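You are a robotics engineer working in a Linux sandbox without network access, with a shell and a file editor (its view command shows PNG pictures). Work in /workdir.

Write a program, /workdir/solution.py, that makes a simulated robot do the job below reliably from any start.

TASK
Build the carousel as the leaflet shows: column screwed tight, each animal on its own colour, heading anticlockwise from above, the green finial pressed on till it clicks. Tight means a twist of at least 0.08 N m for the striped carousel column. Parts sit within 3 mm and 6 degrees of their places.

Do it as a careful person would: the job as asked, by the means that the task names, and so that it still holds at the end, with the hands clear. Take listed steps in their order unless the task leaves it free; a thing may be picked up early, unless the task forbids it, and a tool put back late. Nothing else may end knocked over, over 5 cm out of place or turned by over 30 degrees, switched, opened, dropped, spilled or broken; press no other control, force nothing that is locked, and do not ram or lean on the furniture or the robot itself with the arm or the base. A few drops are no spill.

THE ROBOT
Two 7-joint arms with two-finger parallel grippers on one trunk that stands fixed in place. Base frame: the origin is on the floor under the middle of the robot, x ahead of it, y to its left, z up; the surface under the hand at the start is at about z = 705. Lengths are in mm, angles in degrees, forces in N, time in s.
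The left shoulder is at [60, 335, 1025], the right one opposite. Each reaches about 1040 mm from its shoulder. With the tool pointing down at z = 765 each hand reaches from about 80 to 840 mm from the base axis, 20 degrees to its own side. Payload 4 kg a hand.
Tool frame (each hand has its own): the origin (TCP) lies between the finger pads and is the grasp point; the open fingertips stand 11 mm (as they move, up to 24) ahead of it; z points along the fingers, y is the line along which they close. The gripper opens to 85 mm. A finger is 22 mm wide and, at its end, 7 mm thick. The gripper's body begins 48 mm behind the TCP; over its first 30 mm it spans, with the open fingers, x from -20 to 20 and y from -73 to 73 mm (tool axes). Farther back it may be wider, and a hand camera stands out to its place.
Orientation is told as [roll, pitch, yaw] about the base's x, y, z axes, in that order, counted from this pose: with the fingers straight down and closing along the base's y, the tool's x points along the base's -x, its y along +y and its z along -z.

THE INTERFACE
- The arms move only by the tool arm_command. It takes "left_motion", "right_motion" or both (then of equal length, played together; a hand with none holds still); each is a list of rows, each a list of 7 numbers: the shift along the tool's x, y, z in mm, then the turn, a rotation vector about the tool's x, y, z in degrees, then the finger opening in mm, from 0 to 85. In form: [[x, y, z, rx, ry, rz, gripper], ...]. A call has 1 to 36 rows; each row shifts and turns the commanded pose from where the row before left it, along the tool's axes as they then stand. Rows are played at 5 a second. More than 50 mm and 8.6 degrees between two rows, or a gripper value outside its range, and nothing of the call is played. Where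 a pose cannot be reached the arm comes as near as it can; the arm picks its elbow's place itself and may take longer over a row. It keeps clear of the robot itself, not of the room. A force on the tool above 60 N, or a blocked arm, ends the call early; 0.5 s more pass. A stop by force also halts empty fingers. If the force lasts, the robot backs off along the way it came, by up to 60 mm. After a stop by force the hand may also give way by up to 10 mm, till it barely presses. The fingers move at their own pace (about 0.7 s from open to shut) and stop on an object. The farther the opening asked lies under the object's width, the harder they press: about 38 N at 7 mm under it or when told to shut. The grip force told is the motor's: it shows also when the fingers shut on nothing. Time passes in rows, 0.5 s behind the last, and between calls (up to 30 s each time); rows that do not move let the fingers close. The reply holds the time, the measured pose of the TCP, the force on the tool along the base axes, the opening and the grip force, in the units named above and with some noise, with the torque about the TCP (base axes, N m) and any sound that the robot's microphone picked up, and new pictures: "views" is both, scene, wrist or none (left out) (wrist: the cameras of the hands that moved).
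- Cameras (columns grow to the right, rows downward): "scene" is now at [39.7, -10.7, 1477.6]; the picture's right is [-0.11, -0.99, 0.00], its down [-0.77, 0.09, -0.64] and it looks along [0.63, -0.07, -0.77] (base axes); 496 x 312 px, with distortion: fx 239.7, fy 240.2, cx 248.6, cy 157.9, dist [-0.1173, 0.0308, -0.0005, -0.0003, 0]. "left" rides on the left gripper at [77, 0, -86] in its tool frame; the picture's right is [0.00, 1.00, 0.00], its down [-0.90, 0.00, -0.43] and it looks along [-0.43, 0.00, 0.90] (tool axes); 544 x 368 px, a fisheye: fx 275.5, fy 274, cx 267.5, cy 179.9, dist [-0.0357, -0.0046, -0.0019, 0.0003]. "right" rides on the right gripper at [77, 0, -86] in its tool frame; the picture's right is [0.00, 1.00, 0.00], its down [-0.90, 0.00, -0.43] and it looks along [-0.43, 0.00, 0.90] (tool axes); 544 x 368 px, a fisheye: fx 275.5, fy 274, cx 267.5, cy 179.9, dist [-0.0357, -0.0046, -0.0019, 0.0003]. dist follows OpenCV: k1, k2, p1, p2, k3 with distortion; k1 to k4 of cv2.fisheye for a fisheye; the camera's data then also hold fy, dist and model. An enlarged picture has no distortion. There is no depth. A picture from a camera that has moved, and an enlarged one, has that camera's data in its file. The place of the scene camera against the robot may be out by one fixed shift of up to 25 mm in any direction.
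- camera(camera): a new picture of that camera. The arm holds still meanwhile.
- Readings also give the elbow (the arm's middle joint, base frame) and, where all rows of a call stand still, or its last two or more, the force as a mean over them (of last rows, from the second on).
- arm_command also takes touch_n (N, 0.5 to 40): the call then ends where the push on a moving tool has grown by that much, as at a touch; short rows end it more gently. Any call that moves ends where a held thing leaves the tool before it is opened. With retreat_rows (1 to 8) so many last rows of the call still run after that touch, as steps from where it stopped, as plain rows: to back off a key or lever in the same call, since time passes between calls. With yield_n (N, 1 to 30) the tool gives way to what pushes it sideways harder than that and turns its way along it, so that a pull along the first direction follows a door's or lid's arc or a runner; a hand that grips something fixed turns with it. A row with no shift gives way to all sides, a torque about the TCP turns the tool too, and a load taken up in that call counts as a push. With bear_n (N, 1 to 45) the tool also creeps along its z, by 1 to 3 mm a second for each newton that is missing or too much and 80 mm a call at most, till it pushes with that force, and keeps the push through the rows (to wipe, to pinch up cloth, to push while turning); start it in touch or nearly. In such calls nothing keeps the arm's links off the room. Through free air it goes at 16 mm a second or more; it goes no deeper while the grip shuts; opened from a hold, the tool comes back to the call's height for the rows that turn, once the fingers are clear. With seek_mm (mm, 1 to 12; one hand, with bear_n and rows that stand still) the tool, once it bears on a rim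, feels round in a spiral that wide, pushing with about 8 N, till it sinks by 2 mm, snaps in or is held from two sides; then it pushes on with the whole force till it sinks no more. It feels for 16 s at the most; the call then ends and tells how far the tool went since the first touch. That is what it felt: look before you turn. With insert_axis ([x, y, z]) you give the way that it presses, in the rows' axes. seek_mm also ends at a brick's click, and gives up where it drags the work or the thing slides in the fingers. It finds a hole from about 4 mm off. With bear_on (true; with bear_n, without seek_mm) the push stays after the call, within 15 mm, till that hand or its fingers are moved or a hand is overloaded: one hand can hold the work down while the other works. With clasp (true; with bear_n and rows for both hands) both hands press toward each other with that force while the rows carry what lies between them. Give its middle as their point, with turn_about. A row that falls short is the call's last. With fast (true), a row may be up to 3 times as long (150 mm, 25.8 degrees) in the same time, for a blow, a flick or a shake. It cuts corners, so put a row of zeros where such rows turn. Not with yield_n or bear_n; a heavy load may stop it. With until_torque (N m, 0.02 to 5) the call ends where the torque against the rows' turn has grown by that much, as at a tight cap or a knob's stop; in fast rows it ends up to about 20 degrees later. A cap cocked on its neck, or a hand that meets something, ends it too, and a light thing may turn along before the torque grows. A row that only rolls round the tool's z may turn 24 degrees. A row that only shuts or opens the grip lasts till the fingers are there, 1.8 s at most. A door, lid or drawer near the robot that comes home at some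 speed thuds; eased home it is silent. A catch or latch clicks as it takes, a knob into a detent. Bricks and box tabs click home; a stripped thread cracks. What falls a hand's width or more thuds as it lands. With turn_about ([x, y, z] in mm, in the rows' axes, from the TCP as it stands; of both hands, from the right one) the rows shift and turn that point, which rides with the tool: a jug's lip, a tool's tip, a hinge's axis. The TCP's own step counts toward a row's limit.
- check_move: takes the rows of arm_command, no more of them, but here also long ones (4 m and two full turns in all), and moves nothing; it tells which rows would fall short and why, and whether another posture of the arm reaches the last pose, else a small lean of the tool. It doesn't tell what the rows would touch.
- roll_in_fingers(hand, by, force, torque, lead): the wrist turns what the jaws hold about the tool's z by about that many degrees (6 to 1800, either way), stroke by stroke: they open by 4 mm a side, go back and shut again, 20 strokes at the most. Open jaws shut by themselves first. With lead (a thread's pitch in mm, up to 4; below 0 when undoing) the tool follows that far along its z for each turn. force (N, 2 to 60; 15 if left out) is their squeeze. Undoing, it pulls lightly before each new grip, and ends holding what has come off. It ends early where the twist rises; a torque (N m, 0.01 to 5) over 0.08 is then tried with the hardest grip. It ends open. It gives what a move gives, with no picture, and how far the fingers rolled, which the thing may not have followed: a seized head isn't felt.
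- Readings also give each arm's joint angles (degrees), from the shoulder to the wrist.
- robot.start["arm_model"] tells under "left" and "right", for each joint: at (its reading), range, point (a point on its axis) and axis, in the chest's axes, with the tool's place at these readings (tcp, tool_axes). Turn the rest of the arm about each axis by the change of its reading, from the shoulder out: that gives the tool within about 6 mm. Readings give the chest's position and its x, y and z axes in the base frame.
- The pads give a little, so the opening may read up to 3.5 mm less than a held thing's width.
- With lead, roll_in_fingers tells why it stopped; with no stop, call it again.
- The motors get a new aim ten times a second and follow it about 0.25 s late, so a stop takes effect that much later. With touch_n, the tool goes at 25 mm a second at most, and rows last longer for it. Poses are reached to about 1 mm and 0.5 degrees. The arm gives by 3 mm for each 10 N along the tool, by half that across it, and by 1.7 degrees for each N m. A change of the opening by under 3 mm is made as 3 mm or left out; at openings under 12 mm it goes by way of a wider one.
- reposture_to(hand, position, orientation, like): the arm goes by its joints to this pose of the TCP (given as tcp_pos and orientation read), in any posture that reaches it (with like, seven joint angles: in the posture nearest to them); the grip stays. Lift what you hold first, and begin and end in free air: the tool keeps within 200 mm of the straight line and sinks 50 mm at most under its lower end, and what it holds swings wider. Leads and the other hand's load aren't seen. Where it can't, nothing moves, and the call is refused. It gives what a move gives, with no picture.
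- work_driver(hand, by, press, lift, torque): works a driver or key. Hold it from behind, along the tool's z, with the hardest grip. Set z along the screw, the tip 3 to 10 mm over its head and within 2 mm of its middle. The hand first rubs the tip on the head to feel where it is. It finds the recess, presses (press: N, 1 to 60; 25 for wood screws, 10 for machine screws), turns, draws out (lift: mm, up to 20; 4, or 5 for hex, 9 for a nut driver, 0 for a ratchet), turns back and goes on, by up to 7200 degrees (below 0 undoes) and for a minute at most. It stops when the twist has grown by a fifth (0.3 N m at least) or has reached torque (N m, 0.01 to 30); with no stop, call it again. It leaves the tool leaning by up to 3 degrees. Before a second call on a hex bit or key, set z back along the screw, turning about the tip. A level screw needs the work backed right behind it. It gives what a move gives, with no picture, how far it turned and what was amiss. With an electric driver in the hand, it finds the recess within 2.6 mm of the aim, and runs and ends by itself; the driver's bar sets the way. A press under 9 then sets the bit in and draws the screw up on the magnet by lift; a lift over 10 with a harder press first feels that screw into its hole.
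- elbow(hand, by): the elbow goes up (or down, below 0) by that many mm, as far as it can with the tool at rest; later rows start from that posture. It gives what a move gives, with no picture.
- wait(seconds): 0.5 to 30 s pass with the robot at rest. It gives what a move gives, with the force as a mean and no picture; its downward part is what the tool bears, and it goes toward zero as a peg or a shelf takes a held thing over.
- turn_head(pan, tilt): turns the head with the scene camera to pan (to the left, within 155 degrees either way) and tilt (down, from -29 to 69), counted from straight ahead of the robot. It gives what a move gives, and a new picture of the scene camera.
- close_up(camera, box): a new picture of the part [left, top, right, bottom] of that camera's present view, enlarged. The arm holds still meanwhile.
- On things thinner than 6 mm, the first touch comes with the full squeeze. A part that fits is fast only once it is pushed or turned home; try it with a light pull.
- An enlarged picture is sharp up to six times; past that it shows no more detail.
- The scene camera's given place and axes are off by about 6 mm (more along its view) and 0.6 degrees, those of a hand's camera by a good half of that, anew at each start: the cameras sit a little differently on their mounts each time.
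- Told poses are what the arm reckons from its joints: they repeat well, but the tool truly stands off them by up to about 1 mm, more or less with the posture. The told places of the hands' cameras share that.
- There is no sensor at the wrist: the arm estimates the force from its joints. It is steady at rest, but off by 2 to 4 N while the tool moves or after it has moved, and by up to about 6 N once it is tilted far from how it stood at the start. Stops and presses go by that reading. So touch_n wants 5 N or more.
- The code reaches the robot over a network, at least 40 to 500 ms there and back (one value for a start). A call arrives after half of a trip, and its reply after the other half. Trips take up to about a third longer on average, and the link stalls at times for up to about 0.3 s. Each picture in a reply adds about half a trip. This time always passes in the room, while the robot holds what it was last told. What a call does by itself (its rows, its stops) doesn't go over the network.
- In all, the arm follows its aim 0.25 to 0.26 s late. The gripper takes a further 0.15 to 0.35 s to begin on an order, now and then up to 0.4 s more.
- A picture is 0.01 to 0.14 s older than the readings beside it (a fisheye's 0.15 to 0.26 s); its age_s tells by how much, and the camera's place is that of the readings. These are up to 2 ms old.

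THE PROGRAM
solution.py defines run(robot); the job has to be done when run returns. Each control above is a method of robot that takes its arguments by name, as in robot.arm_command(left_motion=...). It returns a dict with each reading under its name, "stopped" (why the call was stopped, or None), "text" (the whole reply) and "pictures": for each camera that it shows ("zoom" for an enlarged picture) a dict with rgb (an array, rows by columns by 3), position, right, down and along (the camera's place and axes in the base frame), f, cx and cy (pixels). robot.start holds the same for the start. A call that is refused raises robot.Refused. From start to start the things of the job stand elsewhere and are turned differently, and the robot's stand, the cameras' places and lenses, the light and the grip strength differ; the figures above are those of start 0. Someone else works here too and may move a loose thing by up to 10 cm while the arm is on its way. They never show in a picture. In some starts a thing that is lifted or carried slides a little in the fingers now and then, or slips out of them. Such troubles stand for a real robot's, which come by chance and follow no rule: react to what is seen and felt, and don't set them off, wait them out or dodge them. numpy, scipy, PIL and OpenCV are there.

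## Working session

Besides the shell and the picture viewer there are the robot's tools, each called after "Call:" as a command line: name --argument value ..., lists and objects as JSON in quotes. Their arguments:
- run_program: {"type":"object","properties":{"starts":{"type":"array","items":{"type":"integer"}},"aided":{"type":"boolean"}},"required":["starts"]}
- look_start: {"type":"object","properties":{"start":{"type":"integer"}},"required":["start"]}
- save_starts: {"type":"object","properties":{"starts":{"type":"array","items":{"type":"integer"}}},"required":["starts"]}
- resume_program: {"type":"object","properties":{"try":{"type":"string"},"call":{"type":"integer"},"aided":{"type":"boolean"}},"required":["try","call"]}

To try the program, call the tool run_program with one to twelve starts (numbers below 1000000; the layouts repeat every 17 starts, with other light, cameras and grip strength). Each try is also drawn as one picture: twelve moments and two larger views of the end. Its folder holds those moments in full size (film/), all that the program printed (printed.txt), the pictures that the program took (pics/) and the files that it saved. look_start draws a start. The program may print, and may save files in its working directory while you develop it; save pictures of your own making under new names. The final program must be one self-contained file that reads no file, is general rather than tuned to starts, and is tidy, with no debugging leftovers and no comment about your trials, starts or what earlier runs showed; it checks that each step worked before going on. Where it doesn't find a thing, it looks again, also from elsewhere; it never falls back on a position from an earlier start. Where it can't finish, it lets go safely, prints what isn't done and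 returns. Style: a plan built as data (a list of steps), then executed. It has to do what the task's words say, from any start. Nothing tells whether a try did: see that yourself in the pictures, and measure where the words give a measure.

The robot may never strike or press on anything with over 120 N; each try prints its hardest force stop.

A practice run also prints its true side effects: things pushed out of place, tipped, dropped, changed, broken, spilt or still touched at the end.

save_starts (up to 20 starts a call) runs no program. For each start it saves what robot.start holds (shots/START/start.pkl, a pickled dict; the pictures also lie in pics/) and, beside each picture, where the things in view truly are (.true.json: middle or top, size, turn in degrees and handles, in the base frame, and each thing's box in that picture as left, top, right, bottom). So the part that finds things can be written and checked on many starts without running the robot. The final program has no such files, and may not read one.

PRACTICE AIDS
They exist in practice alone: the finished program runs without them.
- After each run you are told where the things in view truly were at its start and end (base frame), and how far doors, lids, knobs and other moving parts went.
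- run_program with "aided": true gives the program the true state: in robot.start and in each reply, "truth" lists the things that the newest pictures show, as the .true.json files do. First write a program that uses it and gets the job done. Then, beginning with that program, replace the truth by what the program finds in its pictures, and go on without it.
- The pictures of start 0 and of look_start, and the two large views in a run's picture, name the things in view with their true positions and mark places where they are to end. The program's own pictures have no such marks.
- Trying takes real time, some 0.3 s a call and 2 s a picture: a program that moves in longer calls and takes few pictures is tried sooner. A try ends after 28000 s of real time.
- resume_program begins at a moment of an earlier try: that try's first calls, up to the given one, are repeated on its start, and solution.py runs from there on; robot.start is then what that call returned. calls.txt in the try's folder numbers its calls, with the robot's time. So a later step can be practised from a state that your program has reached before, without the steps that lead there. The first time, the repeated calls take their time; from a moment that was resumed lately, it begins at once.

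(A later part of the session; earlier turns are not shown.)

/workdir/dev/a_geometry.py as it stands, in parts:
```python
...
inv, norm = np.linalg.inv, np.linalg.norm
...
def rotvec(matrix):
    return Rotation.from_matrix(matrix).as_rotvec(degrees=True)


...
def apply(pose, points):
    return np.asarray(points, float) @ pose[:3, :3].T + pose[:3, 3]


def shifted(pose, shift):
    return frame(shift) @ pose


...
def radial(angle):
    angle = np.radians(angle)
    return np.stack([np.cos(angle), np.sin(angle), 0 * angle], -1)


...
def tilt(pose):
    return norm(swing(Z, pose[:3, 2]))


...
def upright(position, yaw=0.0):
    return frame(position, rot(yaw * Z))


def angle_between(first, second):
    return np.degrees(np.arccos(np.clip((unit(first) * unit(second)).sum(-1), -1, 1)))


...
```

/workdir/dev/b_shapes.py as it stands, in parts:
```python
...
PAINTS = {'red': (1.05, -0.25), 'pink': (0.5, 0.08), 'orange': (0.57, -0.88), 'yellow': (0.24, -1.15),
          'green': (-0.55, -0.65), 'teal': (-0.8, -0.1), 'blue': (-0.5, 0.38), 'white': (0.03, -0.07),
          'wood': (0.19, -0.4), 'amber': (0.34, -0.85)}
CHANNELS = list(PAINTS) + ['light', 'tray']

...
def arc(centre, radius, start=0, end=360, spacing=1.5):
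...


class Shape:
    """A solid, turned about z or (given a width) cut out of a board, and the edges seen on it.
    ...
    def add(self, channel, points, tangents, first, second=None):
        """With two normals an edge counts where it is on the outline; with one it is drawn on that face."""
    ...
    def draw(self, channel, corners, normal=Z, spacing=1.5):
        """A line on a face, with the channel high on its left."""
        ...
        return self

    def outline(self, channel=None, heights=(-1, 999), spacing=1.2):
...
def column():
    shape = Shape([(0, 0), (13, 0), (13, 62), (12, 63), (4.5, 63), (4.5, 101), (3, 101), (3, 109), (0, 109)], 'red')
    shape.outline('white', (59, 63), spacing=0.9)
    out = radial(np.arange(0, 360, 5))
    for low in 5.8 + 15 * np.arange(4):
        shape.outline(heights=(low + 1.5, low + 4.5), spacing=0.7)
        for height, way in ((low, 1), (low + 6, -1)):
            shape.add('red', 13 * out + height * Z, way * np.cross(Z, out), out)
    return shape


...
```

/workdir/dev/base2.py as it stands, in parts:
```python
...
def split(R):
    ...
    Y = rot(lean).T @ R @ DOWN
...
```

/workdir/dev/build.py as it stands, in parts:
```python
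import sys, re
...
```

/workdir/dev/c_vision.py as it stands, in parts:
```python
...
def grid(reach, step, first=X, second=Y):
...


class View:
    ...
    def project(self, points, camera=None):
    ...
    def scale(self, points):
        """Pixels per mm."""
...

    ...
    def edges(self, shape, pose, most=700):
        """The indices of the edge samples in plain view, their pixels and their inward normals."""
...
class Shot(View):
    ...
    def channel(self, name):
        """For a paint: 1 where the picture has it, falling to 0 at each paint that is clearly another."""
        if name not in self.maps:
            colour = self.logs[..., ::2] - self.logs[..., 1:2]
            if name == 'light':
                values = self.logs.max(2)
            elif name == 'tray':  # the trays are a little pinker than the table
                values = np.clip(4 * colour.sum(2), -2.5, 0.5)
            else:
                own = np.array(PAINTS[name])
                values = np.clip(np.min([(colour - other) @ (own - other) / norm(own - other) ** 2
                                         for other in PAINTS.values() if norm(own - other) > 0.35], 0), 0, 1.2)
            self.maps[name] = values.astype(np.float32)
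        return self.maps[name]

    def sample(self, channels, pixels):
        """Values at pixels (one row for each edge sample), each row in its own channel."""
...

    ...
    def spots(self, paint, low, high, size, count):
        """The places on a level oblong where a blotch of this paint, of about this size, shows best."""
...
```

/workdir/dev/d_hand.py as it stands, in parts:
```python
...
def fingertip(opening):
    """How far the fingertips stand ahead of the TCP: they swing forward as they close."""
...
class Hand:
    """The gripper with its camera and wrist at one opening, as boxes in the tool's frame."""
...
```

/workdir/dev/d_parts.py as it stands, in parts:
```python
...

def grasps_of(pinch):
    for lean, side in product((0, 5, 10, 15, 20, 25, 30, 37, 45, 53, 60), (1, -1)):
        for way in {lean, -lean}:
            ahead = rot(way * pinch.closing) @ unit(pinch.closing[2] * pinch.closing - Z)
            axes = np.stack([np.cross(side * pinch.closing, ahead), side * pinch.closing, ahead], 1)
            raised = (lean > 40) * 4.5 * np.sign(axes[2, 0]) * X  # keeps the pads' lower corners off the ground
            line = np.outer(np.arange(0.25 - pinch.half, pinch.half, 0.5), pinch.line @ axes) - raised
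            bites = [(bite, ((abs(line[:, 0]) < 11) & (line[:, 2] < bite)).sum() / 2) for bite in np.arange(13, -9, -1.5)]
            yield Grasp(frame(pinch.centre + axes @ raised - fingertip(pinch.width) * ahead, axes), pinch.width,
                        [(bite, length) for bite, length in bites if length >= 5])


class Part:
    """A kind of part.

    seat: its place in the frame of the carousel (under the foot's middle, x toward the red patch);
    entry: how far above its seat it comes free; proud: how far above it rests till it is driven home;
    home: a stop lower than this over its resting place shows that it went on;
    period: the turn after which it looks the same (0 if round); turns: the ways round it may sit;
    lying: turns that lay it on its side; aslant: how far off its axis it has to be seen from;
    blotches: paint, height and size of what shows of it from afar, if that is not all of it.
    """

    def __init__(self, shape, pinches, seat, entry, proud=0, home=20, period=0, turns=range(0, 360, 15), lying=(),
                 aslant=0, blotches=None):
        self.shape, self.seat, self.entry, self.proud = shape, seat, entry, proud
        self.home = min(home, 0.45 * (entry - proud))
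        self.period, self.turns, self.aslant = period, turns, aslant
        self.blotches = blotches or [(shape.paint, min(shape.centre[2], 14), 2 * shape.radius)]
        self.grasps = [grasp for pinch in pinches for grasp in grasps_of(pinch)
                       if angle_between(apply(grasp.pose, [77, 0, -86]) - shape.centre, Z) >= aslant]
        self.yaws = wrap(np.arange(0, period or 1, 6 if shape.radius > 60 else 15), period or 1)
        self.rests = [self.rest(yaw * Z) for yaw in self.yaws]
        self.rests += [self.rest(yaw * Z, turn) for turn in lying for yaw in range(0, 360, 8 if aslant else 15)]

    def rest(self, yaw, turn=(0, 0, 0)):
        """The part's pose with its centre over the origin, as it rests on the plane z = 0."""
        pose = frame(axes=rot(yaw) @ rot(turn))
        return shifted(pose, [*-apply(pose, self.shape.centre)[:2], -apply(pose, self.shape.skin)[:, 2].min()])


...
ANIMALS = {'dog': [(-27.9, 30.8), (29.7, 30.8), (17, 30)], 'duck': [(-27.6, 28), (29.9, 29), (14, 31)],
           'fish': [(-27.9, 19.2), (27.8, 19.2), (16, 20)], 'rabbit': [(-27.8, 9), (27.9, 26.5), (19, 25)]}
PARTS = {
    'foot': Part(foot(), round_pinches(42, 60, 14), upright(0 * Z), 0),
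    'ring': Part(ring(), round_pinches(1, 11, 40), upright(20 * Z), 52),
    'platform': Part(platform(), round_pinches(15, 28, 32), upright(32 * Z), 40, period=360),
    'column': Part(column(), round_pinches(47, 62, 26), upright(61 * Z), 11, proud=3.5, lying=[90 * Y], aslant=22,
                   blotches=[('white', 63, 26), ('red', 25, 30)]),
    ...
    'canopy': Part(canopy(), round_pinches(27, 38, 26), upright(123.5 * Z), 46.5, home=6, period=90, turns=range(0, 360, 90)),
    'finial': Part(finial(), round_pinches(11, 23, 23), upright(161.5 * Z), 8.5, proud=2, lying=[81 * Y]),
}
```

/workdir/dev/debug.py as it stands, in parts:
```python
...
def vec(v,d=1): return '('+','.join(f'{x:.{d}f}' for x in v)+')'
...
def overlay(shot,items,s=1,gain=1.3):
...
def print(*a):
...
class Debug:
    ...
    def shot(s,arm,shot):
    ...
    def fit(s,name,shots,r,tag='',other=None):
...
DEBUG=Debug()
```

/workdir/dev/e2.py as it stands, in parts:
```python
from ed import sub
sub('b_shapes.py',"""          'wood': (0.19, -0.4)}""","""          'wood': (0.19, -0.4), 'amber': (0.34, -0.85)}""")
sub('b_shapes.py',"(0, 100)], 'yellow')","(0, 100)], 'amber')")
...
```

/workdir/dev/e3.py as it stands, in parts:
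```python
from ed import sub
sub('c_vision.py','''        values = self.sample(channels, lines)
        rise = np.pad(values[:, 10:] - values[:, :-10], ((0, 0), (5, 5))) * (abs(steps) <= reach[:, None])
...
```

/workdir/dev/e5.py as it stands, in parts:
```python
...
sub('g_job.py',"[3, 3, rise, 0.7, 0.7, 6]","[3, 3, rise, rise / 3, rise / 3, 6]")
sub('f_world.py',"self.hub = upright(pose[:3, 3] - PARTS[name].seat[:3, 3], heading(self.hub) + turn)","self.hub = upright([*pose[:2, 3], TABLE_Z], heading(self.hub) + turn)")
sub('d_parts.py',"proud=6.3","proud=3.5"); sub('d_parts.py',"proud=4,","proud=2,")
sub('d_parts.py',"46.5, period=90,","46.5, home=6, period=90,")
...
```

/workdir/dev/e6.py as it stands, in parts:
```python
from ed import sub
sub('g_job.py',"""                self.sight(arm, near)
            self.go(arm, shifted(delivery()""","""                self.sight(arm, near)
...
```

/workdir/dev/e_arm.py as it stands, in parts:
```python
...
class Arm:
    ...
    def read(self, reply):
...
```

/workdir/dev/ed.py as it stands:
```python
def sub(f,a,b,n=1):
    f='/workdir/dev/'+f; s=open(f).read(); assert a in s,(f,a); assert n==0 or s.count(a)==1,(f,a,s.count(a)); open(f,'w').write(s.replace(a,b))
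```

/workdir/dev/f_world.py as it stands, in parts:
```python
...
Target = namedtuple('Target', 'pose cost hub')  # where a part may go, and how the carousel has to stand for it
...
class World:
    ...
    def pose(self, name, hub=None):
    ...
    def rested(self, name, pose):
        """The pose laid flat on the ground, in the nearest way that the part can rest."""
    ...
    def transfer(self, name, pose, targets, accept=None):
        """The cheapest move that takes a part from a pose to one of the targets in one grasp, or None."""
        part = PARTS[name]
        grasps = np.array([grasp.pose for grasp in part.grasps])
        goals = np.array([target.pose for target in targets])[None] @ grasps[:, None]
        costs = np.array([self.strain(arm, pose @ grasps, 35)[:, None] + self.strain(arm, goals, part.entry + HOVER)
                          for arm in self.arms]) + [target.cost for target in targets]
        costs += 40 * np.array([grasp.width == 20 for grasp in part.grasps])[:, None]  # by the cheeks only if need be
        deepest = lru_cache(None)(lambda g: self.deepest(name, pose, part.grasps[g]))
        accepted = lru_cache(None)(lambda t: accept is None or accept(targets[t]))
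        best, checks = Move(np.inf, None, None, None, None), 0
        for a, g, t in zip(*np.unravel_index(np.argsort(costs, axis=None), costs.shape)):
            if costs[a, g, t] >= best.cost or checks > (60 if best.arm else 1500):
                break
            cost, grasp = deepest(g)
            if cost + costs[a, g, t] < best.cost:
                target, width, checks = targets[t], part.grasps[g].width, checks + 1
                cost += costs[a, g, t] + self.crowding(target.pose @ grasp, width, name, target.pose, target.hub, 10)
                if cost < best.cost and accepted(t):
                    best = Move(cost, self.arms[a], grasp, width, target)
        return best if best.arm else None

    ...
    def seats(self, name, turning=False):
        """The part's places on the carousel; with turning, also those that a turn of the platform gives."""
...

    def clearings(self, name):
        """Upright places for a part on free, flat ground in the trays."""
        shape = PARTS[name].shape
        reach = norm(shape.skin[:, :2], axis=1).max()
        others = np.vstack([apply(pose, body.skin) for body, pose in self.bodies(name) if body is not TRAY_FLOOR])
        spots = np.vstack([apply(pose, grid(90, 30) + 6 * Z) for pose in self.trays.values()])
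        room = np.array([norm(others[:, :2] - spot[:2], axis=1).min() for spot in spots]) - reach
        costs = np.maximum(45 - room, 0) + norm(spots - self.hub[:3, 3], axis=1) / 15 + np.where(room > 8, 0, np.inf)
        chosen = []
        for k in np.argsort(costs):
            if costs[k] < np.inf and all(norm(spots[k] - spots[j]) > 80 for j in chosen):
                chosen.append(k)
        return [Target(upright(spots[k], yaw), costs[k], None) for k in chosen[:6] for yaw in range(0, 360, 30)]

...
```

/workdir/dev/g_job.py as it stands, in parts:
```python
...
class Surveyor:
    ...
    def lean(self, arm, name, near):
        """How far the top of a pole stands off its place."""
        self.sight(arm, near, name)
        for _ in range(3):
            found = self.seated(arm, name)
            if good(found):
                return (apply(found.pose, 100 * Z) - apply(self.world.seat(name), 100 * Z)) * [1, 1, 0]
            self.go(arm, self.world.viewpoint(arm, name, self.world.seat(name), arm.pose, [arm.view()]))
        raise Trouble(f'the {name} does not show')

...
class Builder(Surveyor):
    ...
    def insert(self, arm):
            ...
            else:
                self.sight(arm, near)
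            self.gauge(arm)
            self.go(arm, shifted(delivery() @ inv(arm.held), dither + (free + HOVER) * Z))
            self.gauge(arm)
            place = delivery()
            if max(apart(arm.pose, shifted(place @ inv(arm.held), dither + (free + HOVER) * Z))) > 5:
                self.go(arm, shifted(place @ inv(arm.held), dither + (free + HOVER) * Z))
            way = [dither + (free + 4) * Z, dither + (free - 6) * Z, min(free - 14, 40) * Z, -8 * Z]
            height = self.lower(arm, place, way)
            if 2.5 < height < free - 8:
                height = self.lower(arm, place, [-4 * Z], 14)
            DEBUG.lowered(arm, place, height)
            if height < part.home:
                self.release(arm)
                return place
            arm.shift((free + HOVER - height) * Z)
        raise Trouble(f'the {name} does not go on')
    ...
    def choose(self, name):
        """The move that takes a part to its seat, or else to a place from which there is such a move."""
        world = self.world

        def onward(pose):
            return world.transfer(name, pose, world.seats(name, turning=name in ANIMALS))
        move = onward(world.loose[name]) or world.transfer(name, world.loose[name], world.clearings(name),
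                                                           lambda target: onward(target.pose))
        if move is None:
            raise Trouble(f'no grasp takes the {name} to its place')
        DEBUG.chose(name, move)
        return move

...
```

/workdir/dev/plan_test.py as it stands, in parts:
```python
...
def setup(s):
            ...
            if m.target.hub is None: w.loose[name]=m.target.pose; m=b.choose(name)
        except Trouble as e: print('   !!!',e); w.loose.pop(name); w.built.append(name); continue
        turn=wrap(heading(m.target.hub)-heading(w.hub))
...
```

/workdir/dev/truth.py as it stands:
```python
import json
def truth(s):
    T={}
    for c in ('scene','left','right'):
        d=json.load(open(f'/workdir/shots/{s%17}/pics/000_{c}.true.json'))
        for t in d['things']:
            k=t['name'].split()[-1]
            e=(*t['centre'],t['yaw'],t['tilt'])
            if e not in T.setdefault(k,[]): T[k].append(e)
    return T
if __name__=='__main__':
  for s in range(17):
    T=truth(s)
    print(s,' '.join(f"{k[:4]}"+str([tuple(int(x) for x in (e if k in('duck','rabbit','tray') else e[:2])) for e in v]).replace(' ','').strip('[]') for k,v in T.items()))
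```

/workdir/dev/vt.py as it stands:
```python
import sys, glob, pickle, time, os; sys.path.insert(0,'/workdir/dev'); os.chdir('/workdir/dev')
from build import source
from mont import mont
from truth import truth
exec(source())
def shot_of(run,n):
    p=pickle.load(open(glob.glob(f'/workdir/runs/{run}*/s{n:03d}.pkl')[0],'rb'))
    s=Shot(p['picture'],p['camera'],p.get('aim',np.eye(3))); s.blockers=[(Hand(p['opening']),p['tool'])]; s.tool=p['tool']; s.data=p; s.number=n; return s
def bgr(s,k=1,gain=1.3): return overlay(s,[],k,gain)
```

```bash
cd /workdir/dev; cat > t16.py <<'EOF'
exec(open('/workdir/dev/vt.py').read())
ims=[]
for run,n,p in (('019_start11',11,(673,162,711)),('017_start0',11,(629,147,711)),('019_start11',69,(697,-19,768)),('019_start11',66,(672,-1,858))):
    s=shot_of(run,n); pose=upright(p); sh=PARTS['column'].shape
    c=s.project(apply(pose,sh.centre)); h=int(65*s.scale(apply(pose,sh.centre)))
    print(s.size,c,h,angle_between(s.camera[:3,3]-p,Z))
    k=3 if n==11 else 1
    for items in ([],[(sh,pose)]):
        im=overlay(s,items,k); M=np.float32([[1,0,h*k-c[0]*k],[0,1,h*k-c[1]*k]])
        ims.append(cv2.resize(cv2.warpAffine(im,M,(2*h*k,2*h*k)),(340,340)))
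cv2.imwrite('/tmp/a.png',np.vstack([np.hstack(ims[0::2]),np.hstack(ims[1::2])]))
EOF
python3 t16.py
```

```text
[544 544] [417.11 309.26] 90 19.26306287599029
[544 544] [421.09 285.61] 95 18.786920082843064
[544 544] [275.98 276.91] 224 17.382035269925588
[544 544] [277.41 317.41] 137 24.935737747185616
```

View /tmp/a.png

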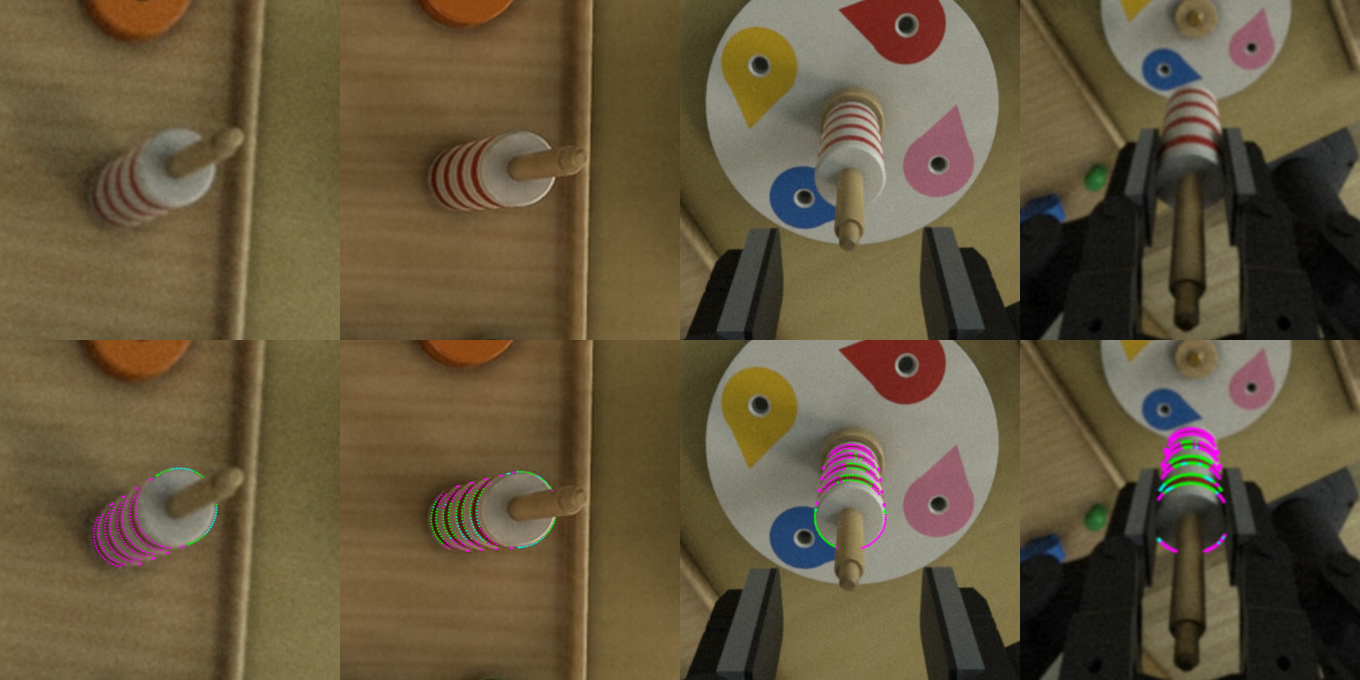

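```bash
cd /workdir/dev; cat > t16.py <<'EOF'
exec(open('/workdir/dev/vt.py').read())
import re
cases=[]
for run in ('017_start9','017_start0','019_start8','019_start11','019_start14'):
    for l in open(f'/workdir/runs/{run}/log.txt'):
        m=re.match(r' FIT column (\w+) \[(\d+)\] \((.*?)\) y\S+ t\((.*?)\) (\S+) (\d+)  T d\((.*?)\)',l)
        if m and abs(eval(m[7])[0])<5: cases.append((run,m[1],int(m[2]),np.array(eval(m[3])),np.array(eval(m[7])),float(m[5])))
cases=[c for i,c in enumerate(cases) if c[0].endswith('11') or i%3==0]
CHANNELS.append('stripe')
def column2(ch,least,spindle):
    shape = Shape([(0, 0), (13, 0), (13, 62), (12, 63), (4.5, 63), (4.5, 101), (3, 101), (3, 109), (0, 109)], 'red')
    shape.outline('white', (59, 63), spacing=0.9)
    if spindle: shape.outline('wood',(64,100),spacing=1.5); shape.draw('white',arc(63*Z,4.5,360,0,.8))
    out = radial(np.arange(0, 360, 5))
    for low in 5.8 + 15 * np.arange(4):
        shape.outline(heights=(low + 1.5, low + 4.5), spacing=0.7)
        for height, way in ((low, 1), (low + 6, -1)):
            shape.add(ch, 13 * out + height * Z, way * np.cross(Z, out), out)
    return shape
def chan(s,kind):
    lg=np.log(s.rgb+6)
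    s.maps['stripe']={'rg':2*(lg[...,0]-lg[...,1]),'g':-1.5*lg[...,1],'mix':1.5*lg[...,0]-2.5*lg[...,1],'rg3':3*(lg[...,0]-lg[...,1])}[kind].astype(np.float32)
for run,tag,n,p,d,sh0 in cases:
    s=shot_of(run,n); out=f'{run[4:]:8s}{tag:9s}{n:3d} a{angle_between(s.camera[:3,3]-p,Z):.0f} {sh0:.2f}'
    for kind,sp in (('rg',0),('rg3',0),('g',0),('mix',0),('mix',1)):
        chan(s,kind); f=fit(column2('stripe',0,sp),[s],upright(p+[.7,-.7,0]),[3,3,.5,.3,.3,1])
        out+=f' | {f.share:.2f} {f.count:3d} '+vec(f.pose[:3,3]-p+d)
    print(out)
EOF
python3 t16.py
```

```text
start9  spotted   13 a22 0.86 | 0.87 244 (0.5,-0.3,0.0) | 0.87 244 (0.5,-0.3,0.0) | 0.87 244 (0.5,-0.3,0.0) | 0.87 244 (0.5,-0.3,0.0) | 0.82 265 (0.5,-0.3,0.0)
start9  held      51 a27 0.76 | 0.84 202 (-0.8,0.8,-1.6) | 0.84 202 (-0.8,0.8,-1.6) | 0.85 204 (-0.8,0.8,-1.6) | 0.85 206 (-0.8,0.8,-1.6) | 0.86 255 (-0.9,0.8,-1.6)
start0  spotted   45 a19 0.86 | 0.87 230 (-1.7,0.9,0.0) | 0.87 230 (-1.7,0.9,0.0) | 0.87 230 (-1.7,0.9,0.0) | 0.87 230 (-1.7,0.9,0.0) | 0.84 250 (-1.7,0.9,0.0)
start0  held      61 a27 0.78 | 0.85 202 (-2.0,0.7,-1.9) | 0.85 204 (-2.0,0.7,-1.9) | 0.88 210 (-1.9,0.7,-1.9) | 0.88 210 (-2.0,0.7,-1.9) | 0.88 259 (-2.0,0.7,-1.8)
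start8  spotted   13 a7 1.00 | 1.00  53 (0.5,0.4,0.4) | 1.00  53 (0.5,0.4,0.4) | 1.00  53 (0.5,0.4,0.4) | 1.00  53 (0.5,0.4,0.4) | 1.00  74 (0.5,0.4,0.3)
start8  held      51 a27 0.69 | 0.80 194 (-1.5,1.1,-0.9) | 0.81 197 (-1.5,1.1,-0.9) | 0.82 198 (-1.5,1.1,-0.9) | 0.82 198 (-1.5,1.1,-0.9) | 0.82 245 (-1.5,1.0,-0.6)
start8  held      55 a27 0.74 | 0.84 203 (-1.7,1.2,-2.0) | 0.84 204 (-1.7,1.2,-2.0) | 0.85 206 (-1.7,1.2,-1.9) | 0.86 207 (-1.7,1.2,-2.0) | 0.87 259 (-1.7,1.2,-1.9)
start8  seated    60 a19 0.72 | 0.79 204 (-0.6,0.7,-0.5) | 0.79 204 (-0.6,0.7,-0.5) | 0.80 206 (-0.6,0.7,-0.5) | 0.80 205 (-0.6,0.7,-0.5) | 0.83 249 (-0.6,0.7,-0.6)
start11 spotted   48 a19 0.73 | 0.86 229 (-0.1,0.0,0.3) | 0.86 229 (-0.1,0.0,0.3) | 0.86 229 (-0.1,0.0,0.3) | 0.86 229 (-0.1,0.0,0.3) | 0.84 254 (-0.0,0.0,0.3)
start11 measured  63 a21 0.70 | 0.87 235 (0.2,-0.0,0.2) | 0.87 235 (0.2,-0.0,0.2) | 0.86 234 (0.2,-0.0,0.2) | 0.87 235 (0.2,-0.0,0.2) | 0.83 263 (0.2,-0.0,0.2)
start11 hover     64 a17 0.66 | 0.86 210 (0.4,0.1,0.0) | 0.86 210 (0.4,0.1,0.0) | 0.85 209 (0.4,0.1,0.0) | 0.86 210 (0.4,0.1,0.0) | 0.83 237 (0.4,0.1,0.0)
start11 held      66 a25 0.39 | 0.79 189 (0.2,0.1,-2.0) | 0.81 193 (0.3,0.1,-1.9) | 0.82 195 (0.2,0.0,-2.0) | 0.82 194 (0.2,0.0,-2.0) | 0.82 240 (0.3,-0.0,-1.8)
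start11 held      67 a24 0.41 | 0.79 189 (0.3,-0.3,-2.0) | 0.80 191 (0.2,-0.3,-2.0) | 0.82 195 (0.2,-0.3,-2.0) | 0.81 193 (0.2,-0.3,-2.0) | 0.83 243 (0.2,-0.4,-1.8)
start11 seated    69 a17 0.27 | 0.76 187 (0.3,0.0,-1.2) | 0.76 187 (0.3,0.0,-1.2) | 0.76 187 (0.3,0.0,-1.2) | 0.76 188 (0.3,0.0,-1.2) | 0.79 227 (0.3,0.0,-1.2)
start11 seated    71 a23 0.60 | 0.81 229 (0.8,-0.8,-0.8) | 0.81 229 (0.8,-0.8,-0.8) | 0.81 229 (0.8,-0.8,-0.8) | 0.81 229 (0.8,-0.8,-0.8) | 0.83 270 (0.9,-0.9,-0.8)
start11 seated    78 a23 0.64 | 0.78 219 (-0.2,-0.4,-0.3) | 0.78 219 (-0.2,-0.4,-0.3) | 0.78 219 (-0.2,-0.4,-0.3) | 0.78 218 (-0.2,-0.4,-0.3) | 0.81 264 (-0.2,-0.4,-0.3)
start14 hover     48 a18 0.90 | 0.90 223 (-0.2,-0.5,-0.3) | 0.90 223 (-0.2,-0.5,-0.3) | 0.90 223 (-0.2,-0.5,-0.3) | 0.90 223 (-0.2,-0.5,-0.3) | 0.91 263 (-0.2,-0.4,-0.3)
start14 seated    53 a18 0.72 | 0.80 203 (-1.0,0.2,-1.7) | 0.80 203 (-1.0,0.2,-1.7) | 0.81 205 (-1.0,0.2,-1.7) | 0.81 205 (-1.0,0.2,-1.7) | 0.84 247 (-1.0,0.2,-1.7)
```

```bash
cd /workdir/dev; python3 - <<'EOF'
from ed import sub
sub('b_shapes.py',"CHANNELS = list(PAINTS) + ['light', 'tray']","CHANNELS = list(PAINTS) + ['light', 'tray', 'stripe']")
sub('b_shapes.py',"""    shape.outline('white', (59, 63), spacing=0.9)
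    out = radial(np.arange(0, 360, 5))
""","""    shape.outline('white', (59, 63), spacing=0.6).outline('wood', (64, 100), spacing=1.5)
    shape.draw('white', arc(63 * Z, 4.5, 360, 0, 0.8))
    out = radial(np.arange(0, 360, 8))
""")
sub('b_shapes.py',"shape.add('red', 13 * out + height * Z","shape.add('stripe', 13 * out + height * Z")
sub('c_vision.py',"""            elif name == 'tray':""","""            elif name == 'stripe':  # too thin to show their full red
                values = 2 * np.log((self.rgb[..., 0] + 6) / (self.rgb[..., 1] + 6))
            elif name == 'tray':""")
EOF
cat > t16.py <<'EOF'
exec(open('/workdir/dev/vt.py').read())
import re
def search2(shape, shot, poses, shifts, blur=2.5):
    ranked = []
    for pose in poses:
        index, base, normals = shot.edges(shape, pose, most=160)
        if len(index) < 12:
            continue
        points = apply(pose, shape.edges[index, 0])
        inward = ((shot.project(apply(pose, shape.edges[index, 0]+shape.edges[index, 2]))-base)*normals).sum(1)
        width=np.where(shape.drawn[index],inward,shot.scale(points))
        pixels, side = shot.project(points[:, None] + shifts), (blur * width[:, None] * normals)[:, None]
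        inner, outer = (shot.sample(shape.channels[index], pixels + way * side) for way in (1, -1))
        scores = np.clip(inner - outer, -0.7, 0.7).sum(0) / (len(index) + 10)
        ranked.append((scores.max(), shifted(pose, shifts[scores.argmax()])))
    return sorted(ranked, key=lambda entry: -entry[0])
P=PARTS['column']
for run in ('017_start9','017_start0','019_start8','019_start11','019_start14'):
    ns=[int(l.split()[2]) for l in open(f'/workdir/runs/{run}/log.txt') if l.startswith(' SPOTS column')][:2]
    print(run,truth(int(run.split('start')[1]))['column'][0][:2])
    for n in ns:
        s=shot_of(run,n)
        for S in (search,search2):
            ranked=[]
            for paint,height,size in P.blotches:
                for p in s.spots(paint,(400,-100,711+height),(900,700),size,6):
                    ranked+=S(P.shape,s,[shifted(r,[*p[:2],711]) for r in P.rests],grid(28,3))[:1]
            print('  ',n,S.__name__,*[f'({p[0,3]:.0f},{p[1,3]:.0f},{tilt(p):.0f}) {v:.2f}' for v,p in sorted(ranked,key=lambda g:-g[0])[:4]])
EOF
python3 t16.py
```

```text
017_start9 (636.0, 120.0)
   11 search (619,242,0) 0.30 (649,323,0) 0.25 (637,119,0) 0.23 (562,281,90) 0.17
   11 search2 (637,119,0) 0.32 (619,242,0) 0.30 (649,323,0) 0.25 (562,281,90) 0.17
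017_start0 (631.0, 146.0)
   11 search (607,263,0) 0.31 (631,347,0) 0.30 (628,146,0) 0.22 (682,251,0) 0.20
   11 search2 (607,263,0) 0.31 (628,146,0) 0.31 (631,347,0) 0.30 (682,251,0) 0.20
   18 search (631,347,0) 0.28 (607,263,0) 0.24 (685,251,0) 0.20 (541,305,90) 0.15
   18 search2 (631,347,0) 0.28 (607,263,0) 0.24 (685,251,0) 0.20 (541,305,90) 0.15
019_start8 (613.0, 242.0)
   11 search (613,242,0) 0.60 (622,377,0) 0.27 (694,347,0) 0.24 (539,410,90) 0.18
   11 search2 (613,242,0) 0.60 (622,377,0) 0.27 (694,347,0) 0.25 (539,410,90) 0.18
019_start11 (673.0, 162.0)
   11 search (673,164,0) 0.26 (676,296,0) 0.24 (682,362,0) 0.18 (872,131,90) 0.18
   11 search2 (676,296,0) 0.24 (673,164,0) 0.22 (682,362,0) 0.18 (872,131,90) 0.17
   18 search (676,296,0) 0.21 (673,161,0) 0.17 (954,115,90) 0.17 (682,362,0) 0.17
   18 search2 (676,296,0) 0.21 (673,161,0) 0.17 (925,36,90) 0.16 (682,362,0) 0.16
019_start14 (562.0, 114.0)
   11 search (562,116,0) 0.34 (562,314,0) 0.31 (646,281,0) 0.27 (625,224,0) 0.26
   11 search2 (562,314,0) 0.31 (646,281,0) 0.27 (625,224,0) 0.26 (562,116,0) 0.25
```

```bash
cd /workdir/dev; awk '/STEP 24/,/STEP 26/' ../runs/019_start8/log.txt | cut -c1-175 | grep -v "in hand" | tail -32
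```

```text
=== STEP 24 the finial on the spindle call 471 t 809 cpu 92
 MOVE finial left cost 24 width 23 y105 l0 y147 l0 turn 0 cpu 92
   #472 t816 r 21 (369.5,-519.6,978.7) y160 l0 F(1,1,0) M0.08 o36.0 q63,24
   #473 t820 l 18 (539.1,232.1,819.9) y105 l0 F(-1,1,0) M0.1 o65.6 q48,82
 FIT finial measured [166] (537.0,240.3,711.0) y0.5 t(-0.2,-0.1) 0.99 146  T d(-1.0,1.4,0.6) y-94 t0
 MOVE finial left cost 24 width 23 y105 l0 y147 l0 turn 0 cpu 93
   #475 t824 l 8 (536.9,240.5,768.9) y105 l0 F(-0,-0,1) M-0.03 o36.4 q40,84
 FIT finial hover [167] (537.0,240.5,711.0) y0.5 t(-0.2,-0.1) 0.93 162  T d(-1.0,1.5,0.6) y-94 t0
   #477 t826 l 6 (537.4,240.0,739.2) y106 l1 F(-1,-2,2) M-0.1 o36.4 q36,85 touch_n=9
   #478 t828 l 1 (537.4,240.0,739.5) y106 l1 F(-0,-2,2) M-0.1 o22.8 q36,85
   #479 t829 l 3 (537.2,240.4,775.0) y106 l1 F(-1,0,-1) M-0.09 o22.8 q41,84
   #480 t833 l 14 (597.5,34.8,1025.6) y147 l0 F(-2,-0,-0) M0.07 o22.8 q96,16
 FIT canopy seated [168] (611.6,26.8,828.3) y-123.1 t(-0.0,-0.0) 0.86 332  T d(-0.4,0.8,0.3) y-78 t0
 FIT finial held [169] (596.9,35.3,996.9) y41.7 t(-0.0,0.3) 0.8 107  T d(-1.0,1.3,-0.5) y-53 t0
   #483 t836 l 9 (613.0,26.0,925.3) y147 l0 F(-3,0,-1) M0.04 o22.8 q82,18
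 FIT finial held [170] (612.7,26.9,896.9) y41.7 t(0.1,0.1) 0.81 110  T d(-1.3,0.8,-0.5) y-53 t0
   #485 t839 l 5 (612.0,25.7,897.7) y147 l1 F(-3,1,-5) M0.12 o22.8 q77,19 touch_n=7 heard: snap stopped in row 4 (left hand): the force on the tool changed by as much as was a
 LOWERED finial height 0.8 [ 0.26 -0.21]
   #486 t840 l 1 (612.6,25.8,898.9) y147 l1 F(-2,1,1) M0.1 o33.2 q77,19
   #487 t841 l 2 (612.1,26.1,930.5) y147 l1 F(-1,0,-2) M0.1 o33.2 q81,18
 FIT canopy seated [171] (605.1,31.1,828.1) y-167.8 t(0.0,-0.0) 0.82 237  T d(0.1,0.1,0.1) y-78 t0
 FIT finial seated [172] (604.4,31.9,866.4) y-167.6 t(0.0,-0.1) 0.99 172  T d(-1.6,0.9,-0.0) y-52 t0
=== STEP 25 the finial pressed home call 489 t 841 cpu 94
   #490 t845 l 9 (591.9,37.0,1025.4) y150 l0 F(-1,1,0) M0.17 o33.2 q95,14
 FIT canopy seated [173] (605.2,31.3,828.3) y147.3 t(-0.0,-0.0) 0.85 318  T d(0.2,0.3,0.3) y-78 t0
   #492 t849 l 8 (605.8,31.8,938.3) y150 l0 F(-3,-1,-1) M0.02 o0.0 q83,16
   #493 t850 l 5 (605.0,31.1,917.7) y150 l0 F(-2,0,2) M0.08 o0.0 q80,16 touch_n=6 stopped in row 5 (left hand): the force on the tool changed by as much as was asked; the comm
   #494 t852 l 2 (604.8,32.1,962.3) y150 l0 F(-2,-1,-2) M0.14 o0.0 q86,14
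 FIT canopy seated [174] (605.0,31.5,828.3) y147.2 t(-0.0,-0.0) 0.87 285  T d(-0.0,0.5,0.3) y-78 t0
 FIT finial seated [175] (604.8,31.8,866.6) y147.7 t(0.0,-0.3) 0.94 137  T d(-1.2,0.8,0.2) y-52 t0
=== STEP 26 the hands clear call 496 t 852 cpu 95
```

```bash
cd /workdir/dev; python3 lg.py 019_start14 3 26 | cut -c1-160; grep -n -B7 -A2 "slipped" ../runs/019_start14/log.txt | cut -c1-200
```

```text
##### 019_start14
= 10 pink pole in its hole call 270 t 387 cpu 42
 FIT pink pole seated [88] (473.8,-150.7,740.0) y-58.7 t(-1.1,2.2) 0.91 223  T d(2.7,1.2,-0.0) y-60 t0
= 11 dog on its colour call 287 t 412 cpu 46
 MOVE dog right cost 139 width 58 y-171 l25 y-59 l25 turn 0 cpu 48
= 12 duck on its colour call 305 t 449 cpu 54
 MOVE duck right cost 119 width 58 y15 l27 y-118 l25 turn 30 cpu 56
 MOVE duck right cost 86 width 58 y15 l27 y-120 l25 turn 0 cpu 59
  in hand change (-0.8,0.9,-0.5) (1.6,2.5,1.8)
= 13 fish on its colour call 339 t 529 cpu 64
 MOVE fish right cost 108 width 56 y169 l25 y149 l25 turn 0 cpu 65
= 14 rabbit on its colour call 357 t 561 cpu 70
 MOVE rabbit right cost 68 width 20 y-82 l0 y-150 l0 STAGE cpu 82
 MOVE rabbit left cost 62 width 20 y-150 l0 y150 l0 STAGE cpu 103
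 MOVE rabbit left cost 129 width 58 y-55 l34 y63 l34 turn 0 cpu 105
 #377 t644 l 3 (559.9,166.2,782.5) y-55 l34 F(0,0,-1) M-0.21 o46.8 q64,-70 stopped in row 3 (left hand): the held thing left the tool; the commanded pose is now
!! Trouble with the rabbit on its colour: it slipped out of the fingers
 MOVE rabbit right cost 172 width 58 y-55 l37 y98 l55 turn 30 cpu 107
 MOVE rabbit right cost 139 width 58 y-55 l37 y97 l55 turn 0 cpu 111
= 15 dog still heading right call 412 t 712 cpu 115
 FIT dog seated [136] (569.9,-126.4,751.0) y87.8 t(-0.8,0.2) 0.91 128  T d(-1.0,-2.3,-0.0) y88 t0
= 17 fish still heading right call 419 t 718 cpu 117
 FIT fish seated [142] (466.8,-120.7,747.2) y-79.3 t(-0.6,0.4) 0.28 30  T d(0.9,1.5,-3.9) y-92 t0
= 20 yellow pole set upright call 429 t 728 cpu 120
 FIT yellow pole seated [150] (520.3,-70.7,740.0) y-1.7 t(-0.1,0.1) 0.67 121  T d(0.4,-0.6,-0.0) y-1 t0
= 24 finial on spindle call 469 t 787 cpu 130
 LOWERED finial height 5.0 [0.26 0.59]
 LOWERED finial height 5.0 [1.4 0.2]
= 25 finial pressed home call 500 t 828 cpu 135
 #512 t849 l 1 (519.4,-123.2,917.2) y135 l0 F(-2,-1,12) M0.17 o0.0 q80,5 heard: snap
= 26 hands clear call 515 t 850 cpu 136
!! The carousel is built.
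  last: 26
450- FIT rabbit measured [120] (559.8,155.5,711.3) y-149.6 t(0.1,0.0) 0.94 185  T d(-0.2,0.5,0.6) y-150 t0
451- MOVE rabbit left cost 129 width 58 y-55 l34 y63 l34 turn 0 cpu 105
452-   #373 t638 l 26 (572.3,175.2,792.8) y-55 l34 F(-0,-0,-2) M0.18 o71.2 q66,-73
453- FIT rabbit hover [121] (561.0,155.1,711.3) y-150.0 t(0.1,0.0) 0.98 208  T d(1.0,0.0,0.7) y-150 t0
454-   #375 t641 l 7 (560.3,166.4,747.1) y-55 l34 F(-0,1,-0) M0.26 o71.2 q62,-67 touch_n=9
455-   #376 t643 l 1 (560.5,166.6,747.4) y-55 l34 F(0,0,-1) M0.08 o58.5 q63,-67
456-   #377 t644 l 3 (559.9,166.2,782.5) y-55 l34 F(0,0,-1) M-0.21 o46.8 q64,-70 stopped in row 3 (left hand): the held thing left the tool; the commanded pose is now the measured one
457:Trouble with the rabbit on its colour: it slipped out of the fingers
458-   #378 t651 l 28 (572.1,287.2,1023.8) y180 l22 F(-2,2,-0) M0.04 o84.8 q46,4
459- SPOTS rabbit 122 (554,150) 0.56
```

```bash
cd /workdir/dev; cat > t17.py <<'EOF'
import sys; sys.argv=['x']
exec(open('plan_test.py').read().split("if __name__")[0])
DEBUG.chose=lambda *a:None
for s in (0,2,4,9,12):
    b=setup(s); w=b.world
    for name in list(PARTS)[1:-2]:
        if name in ANIMALS:
            m=b.choose(name)
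            if m.target.hub is None: w.loose[name]=m.target.pose; m=b.choose(name)
            t,n,_=ANIMALS[name]; G=inv(m.grasp); tip=fingertip(m.width)
            ends=apply(G,[[t[0],y,t[1]] for y in (-10,10)])
            print(s,name,f'lean{angle_between(m.grasp[:3,2],-Z):.0f} line ends x',vec(ends[:,0]),'depth',vec(tip-ends[:,2]),'floor gap %.1f'%(apply(m.grasp,Hand(round(m.width)).corners)[:,2].min()))
            w.hub=m.target.hub
        w.loose.pop(name); w.built.append(name)
EOF
python3 t17.py
```

```text
0 dog lean30 line ends x (-8.7,8.7) depth (18.0,8.0) floor gap 14.1
0 duck lean25 line ends x (-9.1,9.1) depth (17.2,8.8) floor gap 11.5
0 fish lean25 line ends x (-9.1,9.1) depth (17.2,8.8) floor gap 2.8
0 rabbit lean34 line ends x (-8.7,8.7) depth (3.0,-7.0) floor gap 3.3
2 dog lean30 line ends x (-8.7,8.7) depth (18.0,8.0) floor gap 14.1
2 duck lean25 line ends x (9.1,-9.1) depth (17.2,8.8) floor gap 11.5
2 fish lean25 line ends x (-9.1,9.1) depth (17.2,8.8) floor gap 2.8
2 rabbit lean30 line ends x (9.1,-9.1) depth (2.2,-6.2) floor gap 4.2
4 dog lean37 line ends x (-8.0,8.0) depth (19.0,7.0) floor gap 13.9
4 duck lean25 line ends x (-9.1,9.1) depth (17.2,8.8) floor gap 11.5
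4 fish lean25 line ends x (-9.1,9.1) depth (17.2,8.8) floor gap 2.8
4 rabbit lean48 line ends x (-11.6,2.6) depth (5.1,-9.1) floor gap 3.9
9 dog lean37 line ends x (-8.0,8.0) depth (19.0,7.0) floor gap 13.9
9 duck lean25 line ends x (9.1,-9.1) depth (17.2,8.8) floor gap 11.5
9 fish lean25 line ends x (-9.1,9.1) depth (17.2,8.8) floor gap 2.8
9 rabbit lean34 line ends x (-8.7,8.7) depth (3.0,-7.0) floor gap 3.3
12 dog lean30 line ends x (-8.7,8.7) depth (18.0,8.0) floor gap 14.1
12 duck lean25 line ends x (-9.1,9.1) depth (17.2,8.8) floor gap 11.5
12 fish lean25 line ends x (-9.1,9.1) depth (17.2,8.8) floor gap 2.8
12 rabbit lean30 line ends x (-9.1,9.1) depth (2.2,-6.2) floor gap 4.2
```

```bash
cd /workdir/dev; python3 - <<'EOF'
from ed import sub
sub('d_parts.py',"""def grasps_of(pinch):
    for lean, side in product((0, 5, 10, 15, 20, 25, 30, 37, 45, 53, 60), (1, -1)):""","""def grasps_of(pinch, most):
    leans = [lean for lean in (0, 5, 10, 15, 20, 25, 30, 37, 45, 53, 60, 75, 90) if lean <= most]
    for lean, side in product(leans, (1, -1)):""")
sub('d_parts.py',"""            raised = (lean > 40) * 4.5 * np.sign(axes[2, 0]) * X  # keeps the pads' lower corners off the ground
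""","""            cornered = lean > (40 if pinch.half > 5 else 12)  # then the pads' lower corners have to stay off the ground
            raised = cornered * 4.5 * np.sign(axes[2, 0]) * X
""")
sub('d_parts.py',"for bite in np.arange(13, -9, -1.5)]","for bite in range(13, -9, -1)]")
sub('d_parts.py',"for grasp in grasps_of(pinch)\n","for grasp in grasps_of(pinch, 90 if lying else 60)\n")
sub('d_parts.py',"""    home: a stop lower than this over its resting place shows that it went on;
""","""    home: a stop lower than this over its resting place shows that it went on; overrun: how far under it the hand aims;
""")
sub('d_parts.py',"""proud=0, home=20, period=0, turns=range(0, 360, 15), lying=(),
                 aslant=0, blotches=None):
        self.shape, self.seat, self.entry, self.proud = shape, seat, entry, proud
""","""proud=0, home=20, overrun=8, period=0, turns=range(0, 360, 15),
                 lying=(), aslant=0, blotches=None):
        self.shape, self.seat, self.entry, self.proud, self.overrun = shape, seat, entry, proud, overrun
""")
sub('d_parts.py',"8.5, proud=2, lying","8.5, proud=2, overrun=-0.5, lying")
sub('g_job.py',"""            way = [dither + (free + 4) * Z, dither + (free - 6) * Z, min(free - 14, 40) * Z, -8 * Z]
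""","""            way = [dither + (free + 4) * Z, dither + (free - 6) * Z, np.clip(free - 14, 0.5, 40) * Z, -part.overrun * Z]
""")
sub('f_world.py','''    def clearings(self, name):
        """Upright places for a part on free, flat ground in the trays."""
        shape = PARTS[name].shape
        reach = norm(shape.skin[:, :2], axis=1).max()
''','''    def clearings(self, name, like=np.eye(4)):
        """Places for a part on free, flat ground in the trays: upright, or resting as it does in the pose like."""
        rest = PARTS[name].rest(0 * Z, rotvec(self.rested(name, like)[:3, :3]))
        reach = norm(apply(rest, PARTS[name].shape.skin)[:, :2], axis=1).max()
''')
sub('f_world.py',"return [Target(upright(spots[k], yaw), costs[k], None)","return [Target(upright(spots[k], yaw) @ rest, costs[k], None)")
sub('g_job.py','''        """The move that takes a part to its seat, or else to a place from which there is such a move."""
        world = self.world

        def onward(pose):
            return world.transfer(name, pose, world.seats(name, turning=name in ANIMALS))
        move = onward(world.loose[name]) or world.transfer(name, world.loose[name], world.clearings(name),
                                                           lambda target: onward(target.pose))
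        if move is None:
''','''        """The move that takes a part to its seat, or else to a place from which the way on is easier."""
        world, now = self.world, self.world.loose[name]

        def onward(pose):
            return world.transfer(name, pose, world.seats(name, turning=name in ANIMALS))

        def righted(pose, then=None):
            return world.transfer(name, pose, world.clearings(name), then)
        move = onward(now) or righted(now, onward) or world.transfer(name, now, world.clearings(name, now), righted)
        if move is None:
            del world.loose[name]
''')
sub('f_world.py',"accept is None or accept(targets[t])","accept is None or accept(targets[t].pose)")
sub('plan_test.py',"            if m.target.hub is None: w.loose[name]=m.target.pose; m=b.choose(name)","            for _ in range(3):\n                if m.target.hub is None: w.loose[name]=m.target.pose; m=b.choose(name)")
sub('plan_test.py',"w.loose.pop(name); w.built.append(name); continue","w.loose.pop(name,0); w.built.append(name); continue")
EOF
(timeout 550 python3 plan_test.py 4 7 10 > /tmp/p1.txt 2>&1 & timeout 550 python3 plan_test.py 8 14 > /tmp/p2.txt 2>&1; wait); cat /tmp/p1.txt /tmp/p2.txt | grep -v "steer\|pole"
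```

```text
LAYOUT 4
 MOVE ring left cost 107 width 40 y130 l20 y150 l20 turn 0 cpu 3
 MOVE platform left cost 62 width 32 y165 l20 y150 l20 turn 0 cpu 4
 MOVE column right cost 29 width 26 y-155 l10 y-165 l10 turn 0 cpu 4
 MOVE dog left cost 136 width 58 y-177 l37 y105 l37 turn 150 cpu 5
 MOVE duck right cost 55 width 58 y177 l1 y120 l1 STAGE cpu 25
 MOVE duck right cost 88 width 58 y-60 l25 y-165 l25 turn 0 cpu 26
 MOVE fish right cost 124 width 56 y163 l25 y-105 l25 turn -30 cpu 27
 MOVE rabbit right cost 179 width 58 y-161 l48 y-68 l48 turn -60 cpu 31
 MOVE canopy right cost 21 width 26 y162 l5 y-150 l5 turn 0 cpu 32
 MOVE finial right cost 38 width 23 y-125 l5 y-165 l5 turn 0 cpu 33
LAYOUT 7
 MOVE ring left cost 83 width 40 y131 l15 y150 l15 turn 0 cpu 34
 MOVE platform left cost 36 width 32 y166 l10 y150 l10 turn 0 cpu 36
 MOVE column left cost 33 width 26 y161 l10 y150 l10 turn 0 cpu 36
 MOVE dog left cost 133 width 58 y-176 l37 y-165 l37 turn -120 cpu 37
 MOVE duck right cost 79 width 58 y179 l25 y105 l25 turn 0 cpu 40
 MOVE fish right cost 152 width 56 y164 l25 y-105 l25 turn -120 cpu 40
 MOVE rabbit right cost 94 width 20 y119 l0 y180 l0 STAGE cpu 61
 MOVE rabbit right cost 154 width 58 y-86 l30 y109 l30 turn -60 cpu 63
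 MOVE canopy right cost 18 width 26 y164 l5 y-150 l5 turn 0 cpu 64
 MOVE finial right cost 43 width 23 y-124 l5 y-165 l5 turn 0 cpu 65
LAYOUT 10
 MOVE ring left cost 78 width 40 y151 l10 y150 l10 turn 0 cpu 67
 MOVE platform left cost 28 width 32 y171 l10 y150 l10 turn 0 cpu 68
 MOVE column left cost 26 width 26 y166 l10 y150 l10 turn 0 cpu 68
 MOVE dog left cost 130 width 58 y-171 l37 y-165 l37 turn -120 cpu 69
 MOVE duck right cost 53 width 58 y175 l1 y120 l1 STAGE cpu 89
 MOVE duck right cost 67 width 58 y120 l25 y105 l25 turn 0 cpu 90
 MOVE fish right cost 141 width 56 y169 l25 y-75 l25 turn -90 cpu 91
 MOVE rabbit right cost 153 width 58 y105 l30 y139 l30 turn -60 cpu 95
 MOVE canopy right cost 13 width 26 y-155 l0 y-165 l0 turn 0 cpu 96
 MOVE finial right cost 35 width 23 y-119 l0 y-165 l0 turn 0 cpu 96
LAYOUT 8
 MOVE ring left cost 37 width 40 y131 l0 y150 l0 turn 0 cpu 3
 MOVE platform left cost 1 width 32 y-179 l0 y150 l0 turn 0 cpu 3
 MOVE column left cost 0 width 26 y176 l0 y150 l0 turn 0 cpu 3
 MOVE dog left cost 116 width 58 y-176 l30 y-120 l30 turn -60 cpu 5
 MOVE duck right cost 107 width 58 y131 l25 y120 l25 turn -30 cpu 8
 MOVE fish left cost 136 width 56 y164 l30 y60 l30 turn 30 cpu 11
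 MOVE rabbit right cost 80 width 58 y-139 l0 y161 l0 STAGE cpu 17
 MOVE rabbit right cost 182 width 58 y161 l37 y-159 l55 STAGE cpu 21
 MOVE rabbit right cost 112 width 58 y-146 l30 y-26 l30 turn 0 cpu 23
 MOVE canopy right cost 4 width 26 y-178 l0 y-150 l0 turn 0 cpu 23
 MOVE finial left cost 23 width 23 y116 l0 y150 l0 turn 0 cpu 24
LAYOUT 14
 MOVE ring left cost 36 width 40 y136 l0 y135 l0 turn 0 cpu 25
 MOVE platform left cost 1 width 32 y171 l0 y135 l0 turn 0 cpu 25
 MOVE column left cost 0 width 26 y151 l0 y135 l0 turn 0 cpu 25
 MOVE dog right cost 139 width 58 y-171 l25 y-60 l25 turn 0 cpu 28
 MOVE duck right cost 80 width 58 y17 l20 y-150 l20 turn 0 cpu 28
 MOVE fish right cost 108 width 56 y-11 l25 y-60 l25 turn 0 cpu 30
 MOVE rabbit right cost 67 width 20 y-82 l0 y-150 l0 STAGE cpu 41
 MOVE rabbit left cost 112 width 58 y124 l30 y-146 l30 turn 0 cpu 42
 MOVE canopy right cost 4 width 26 y158 l0 y-135 l0 turn 0 cpu 43
 MOVE finial right cost 22 width 23 y-119 l0 y-150 l0 turn 0 cpu 43
```

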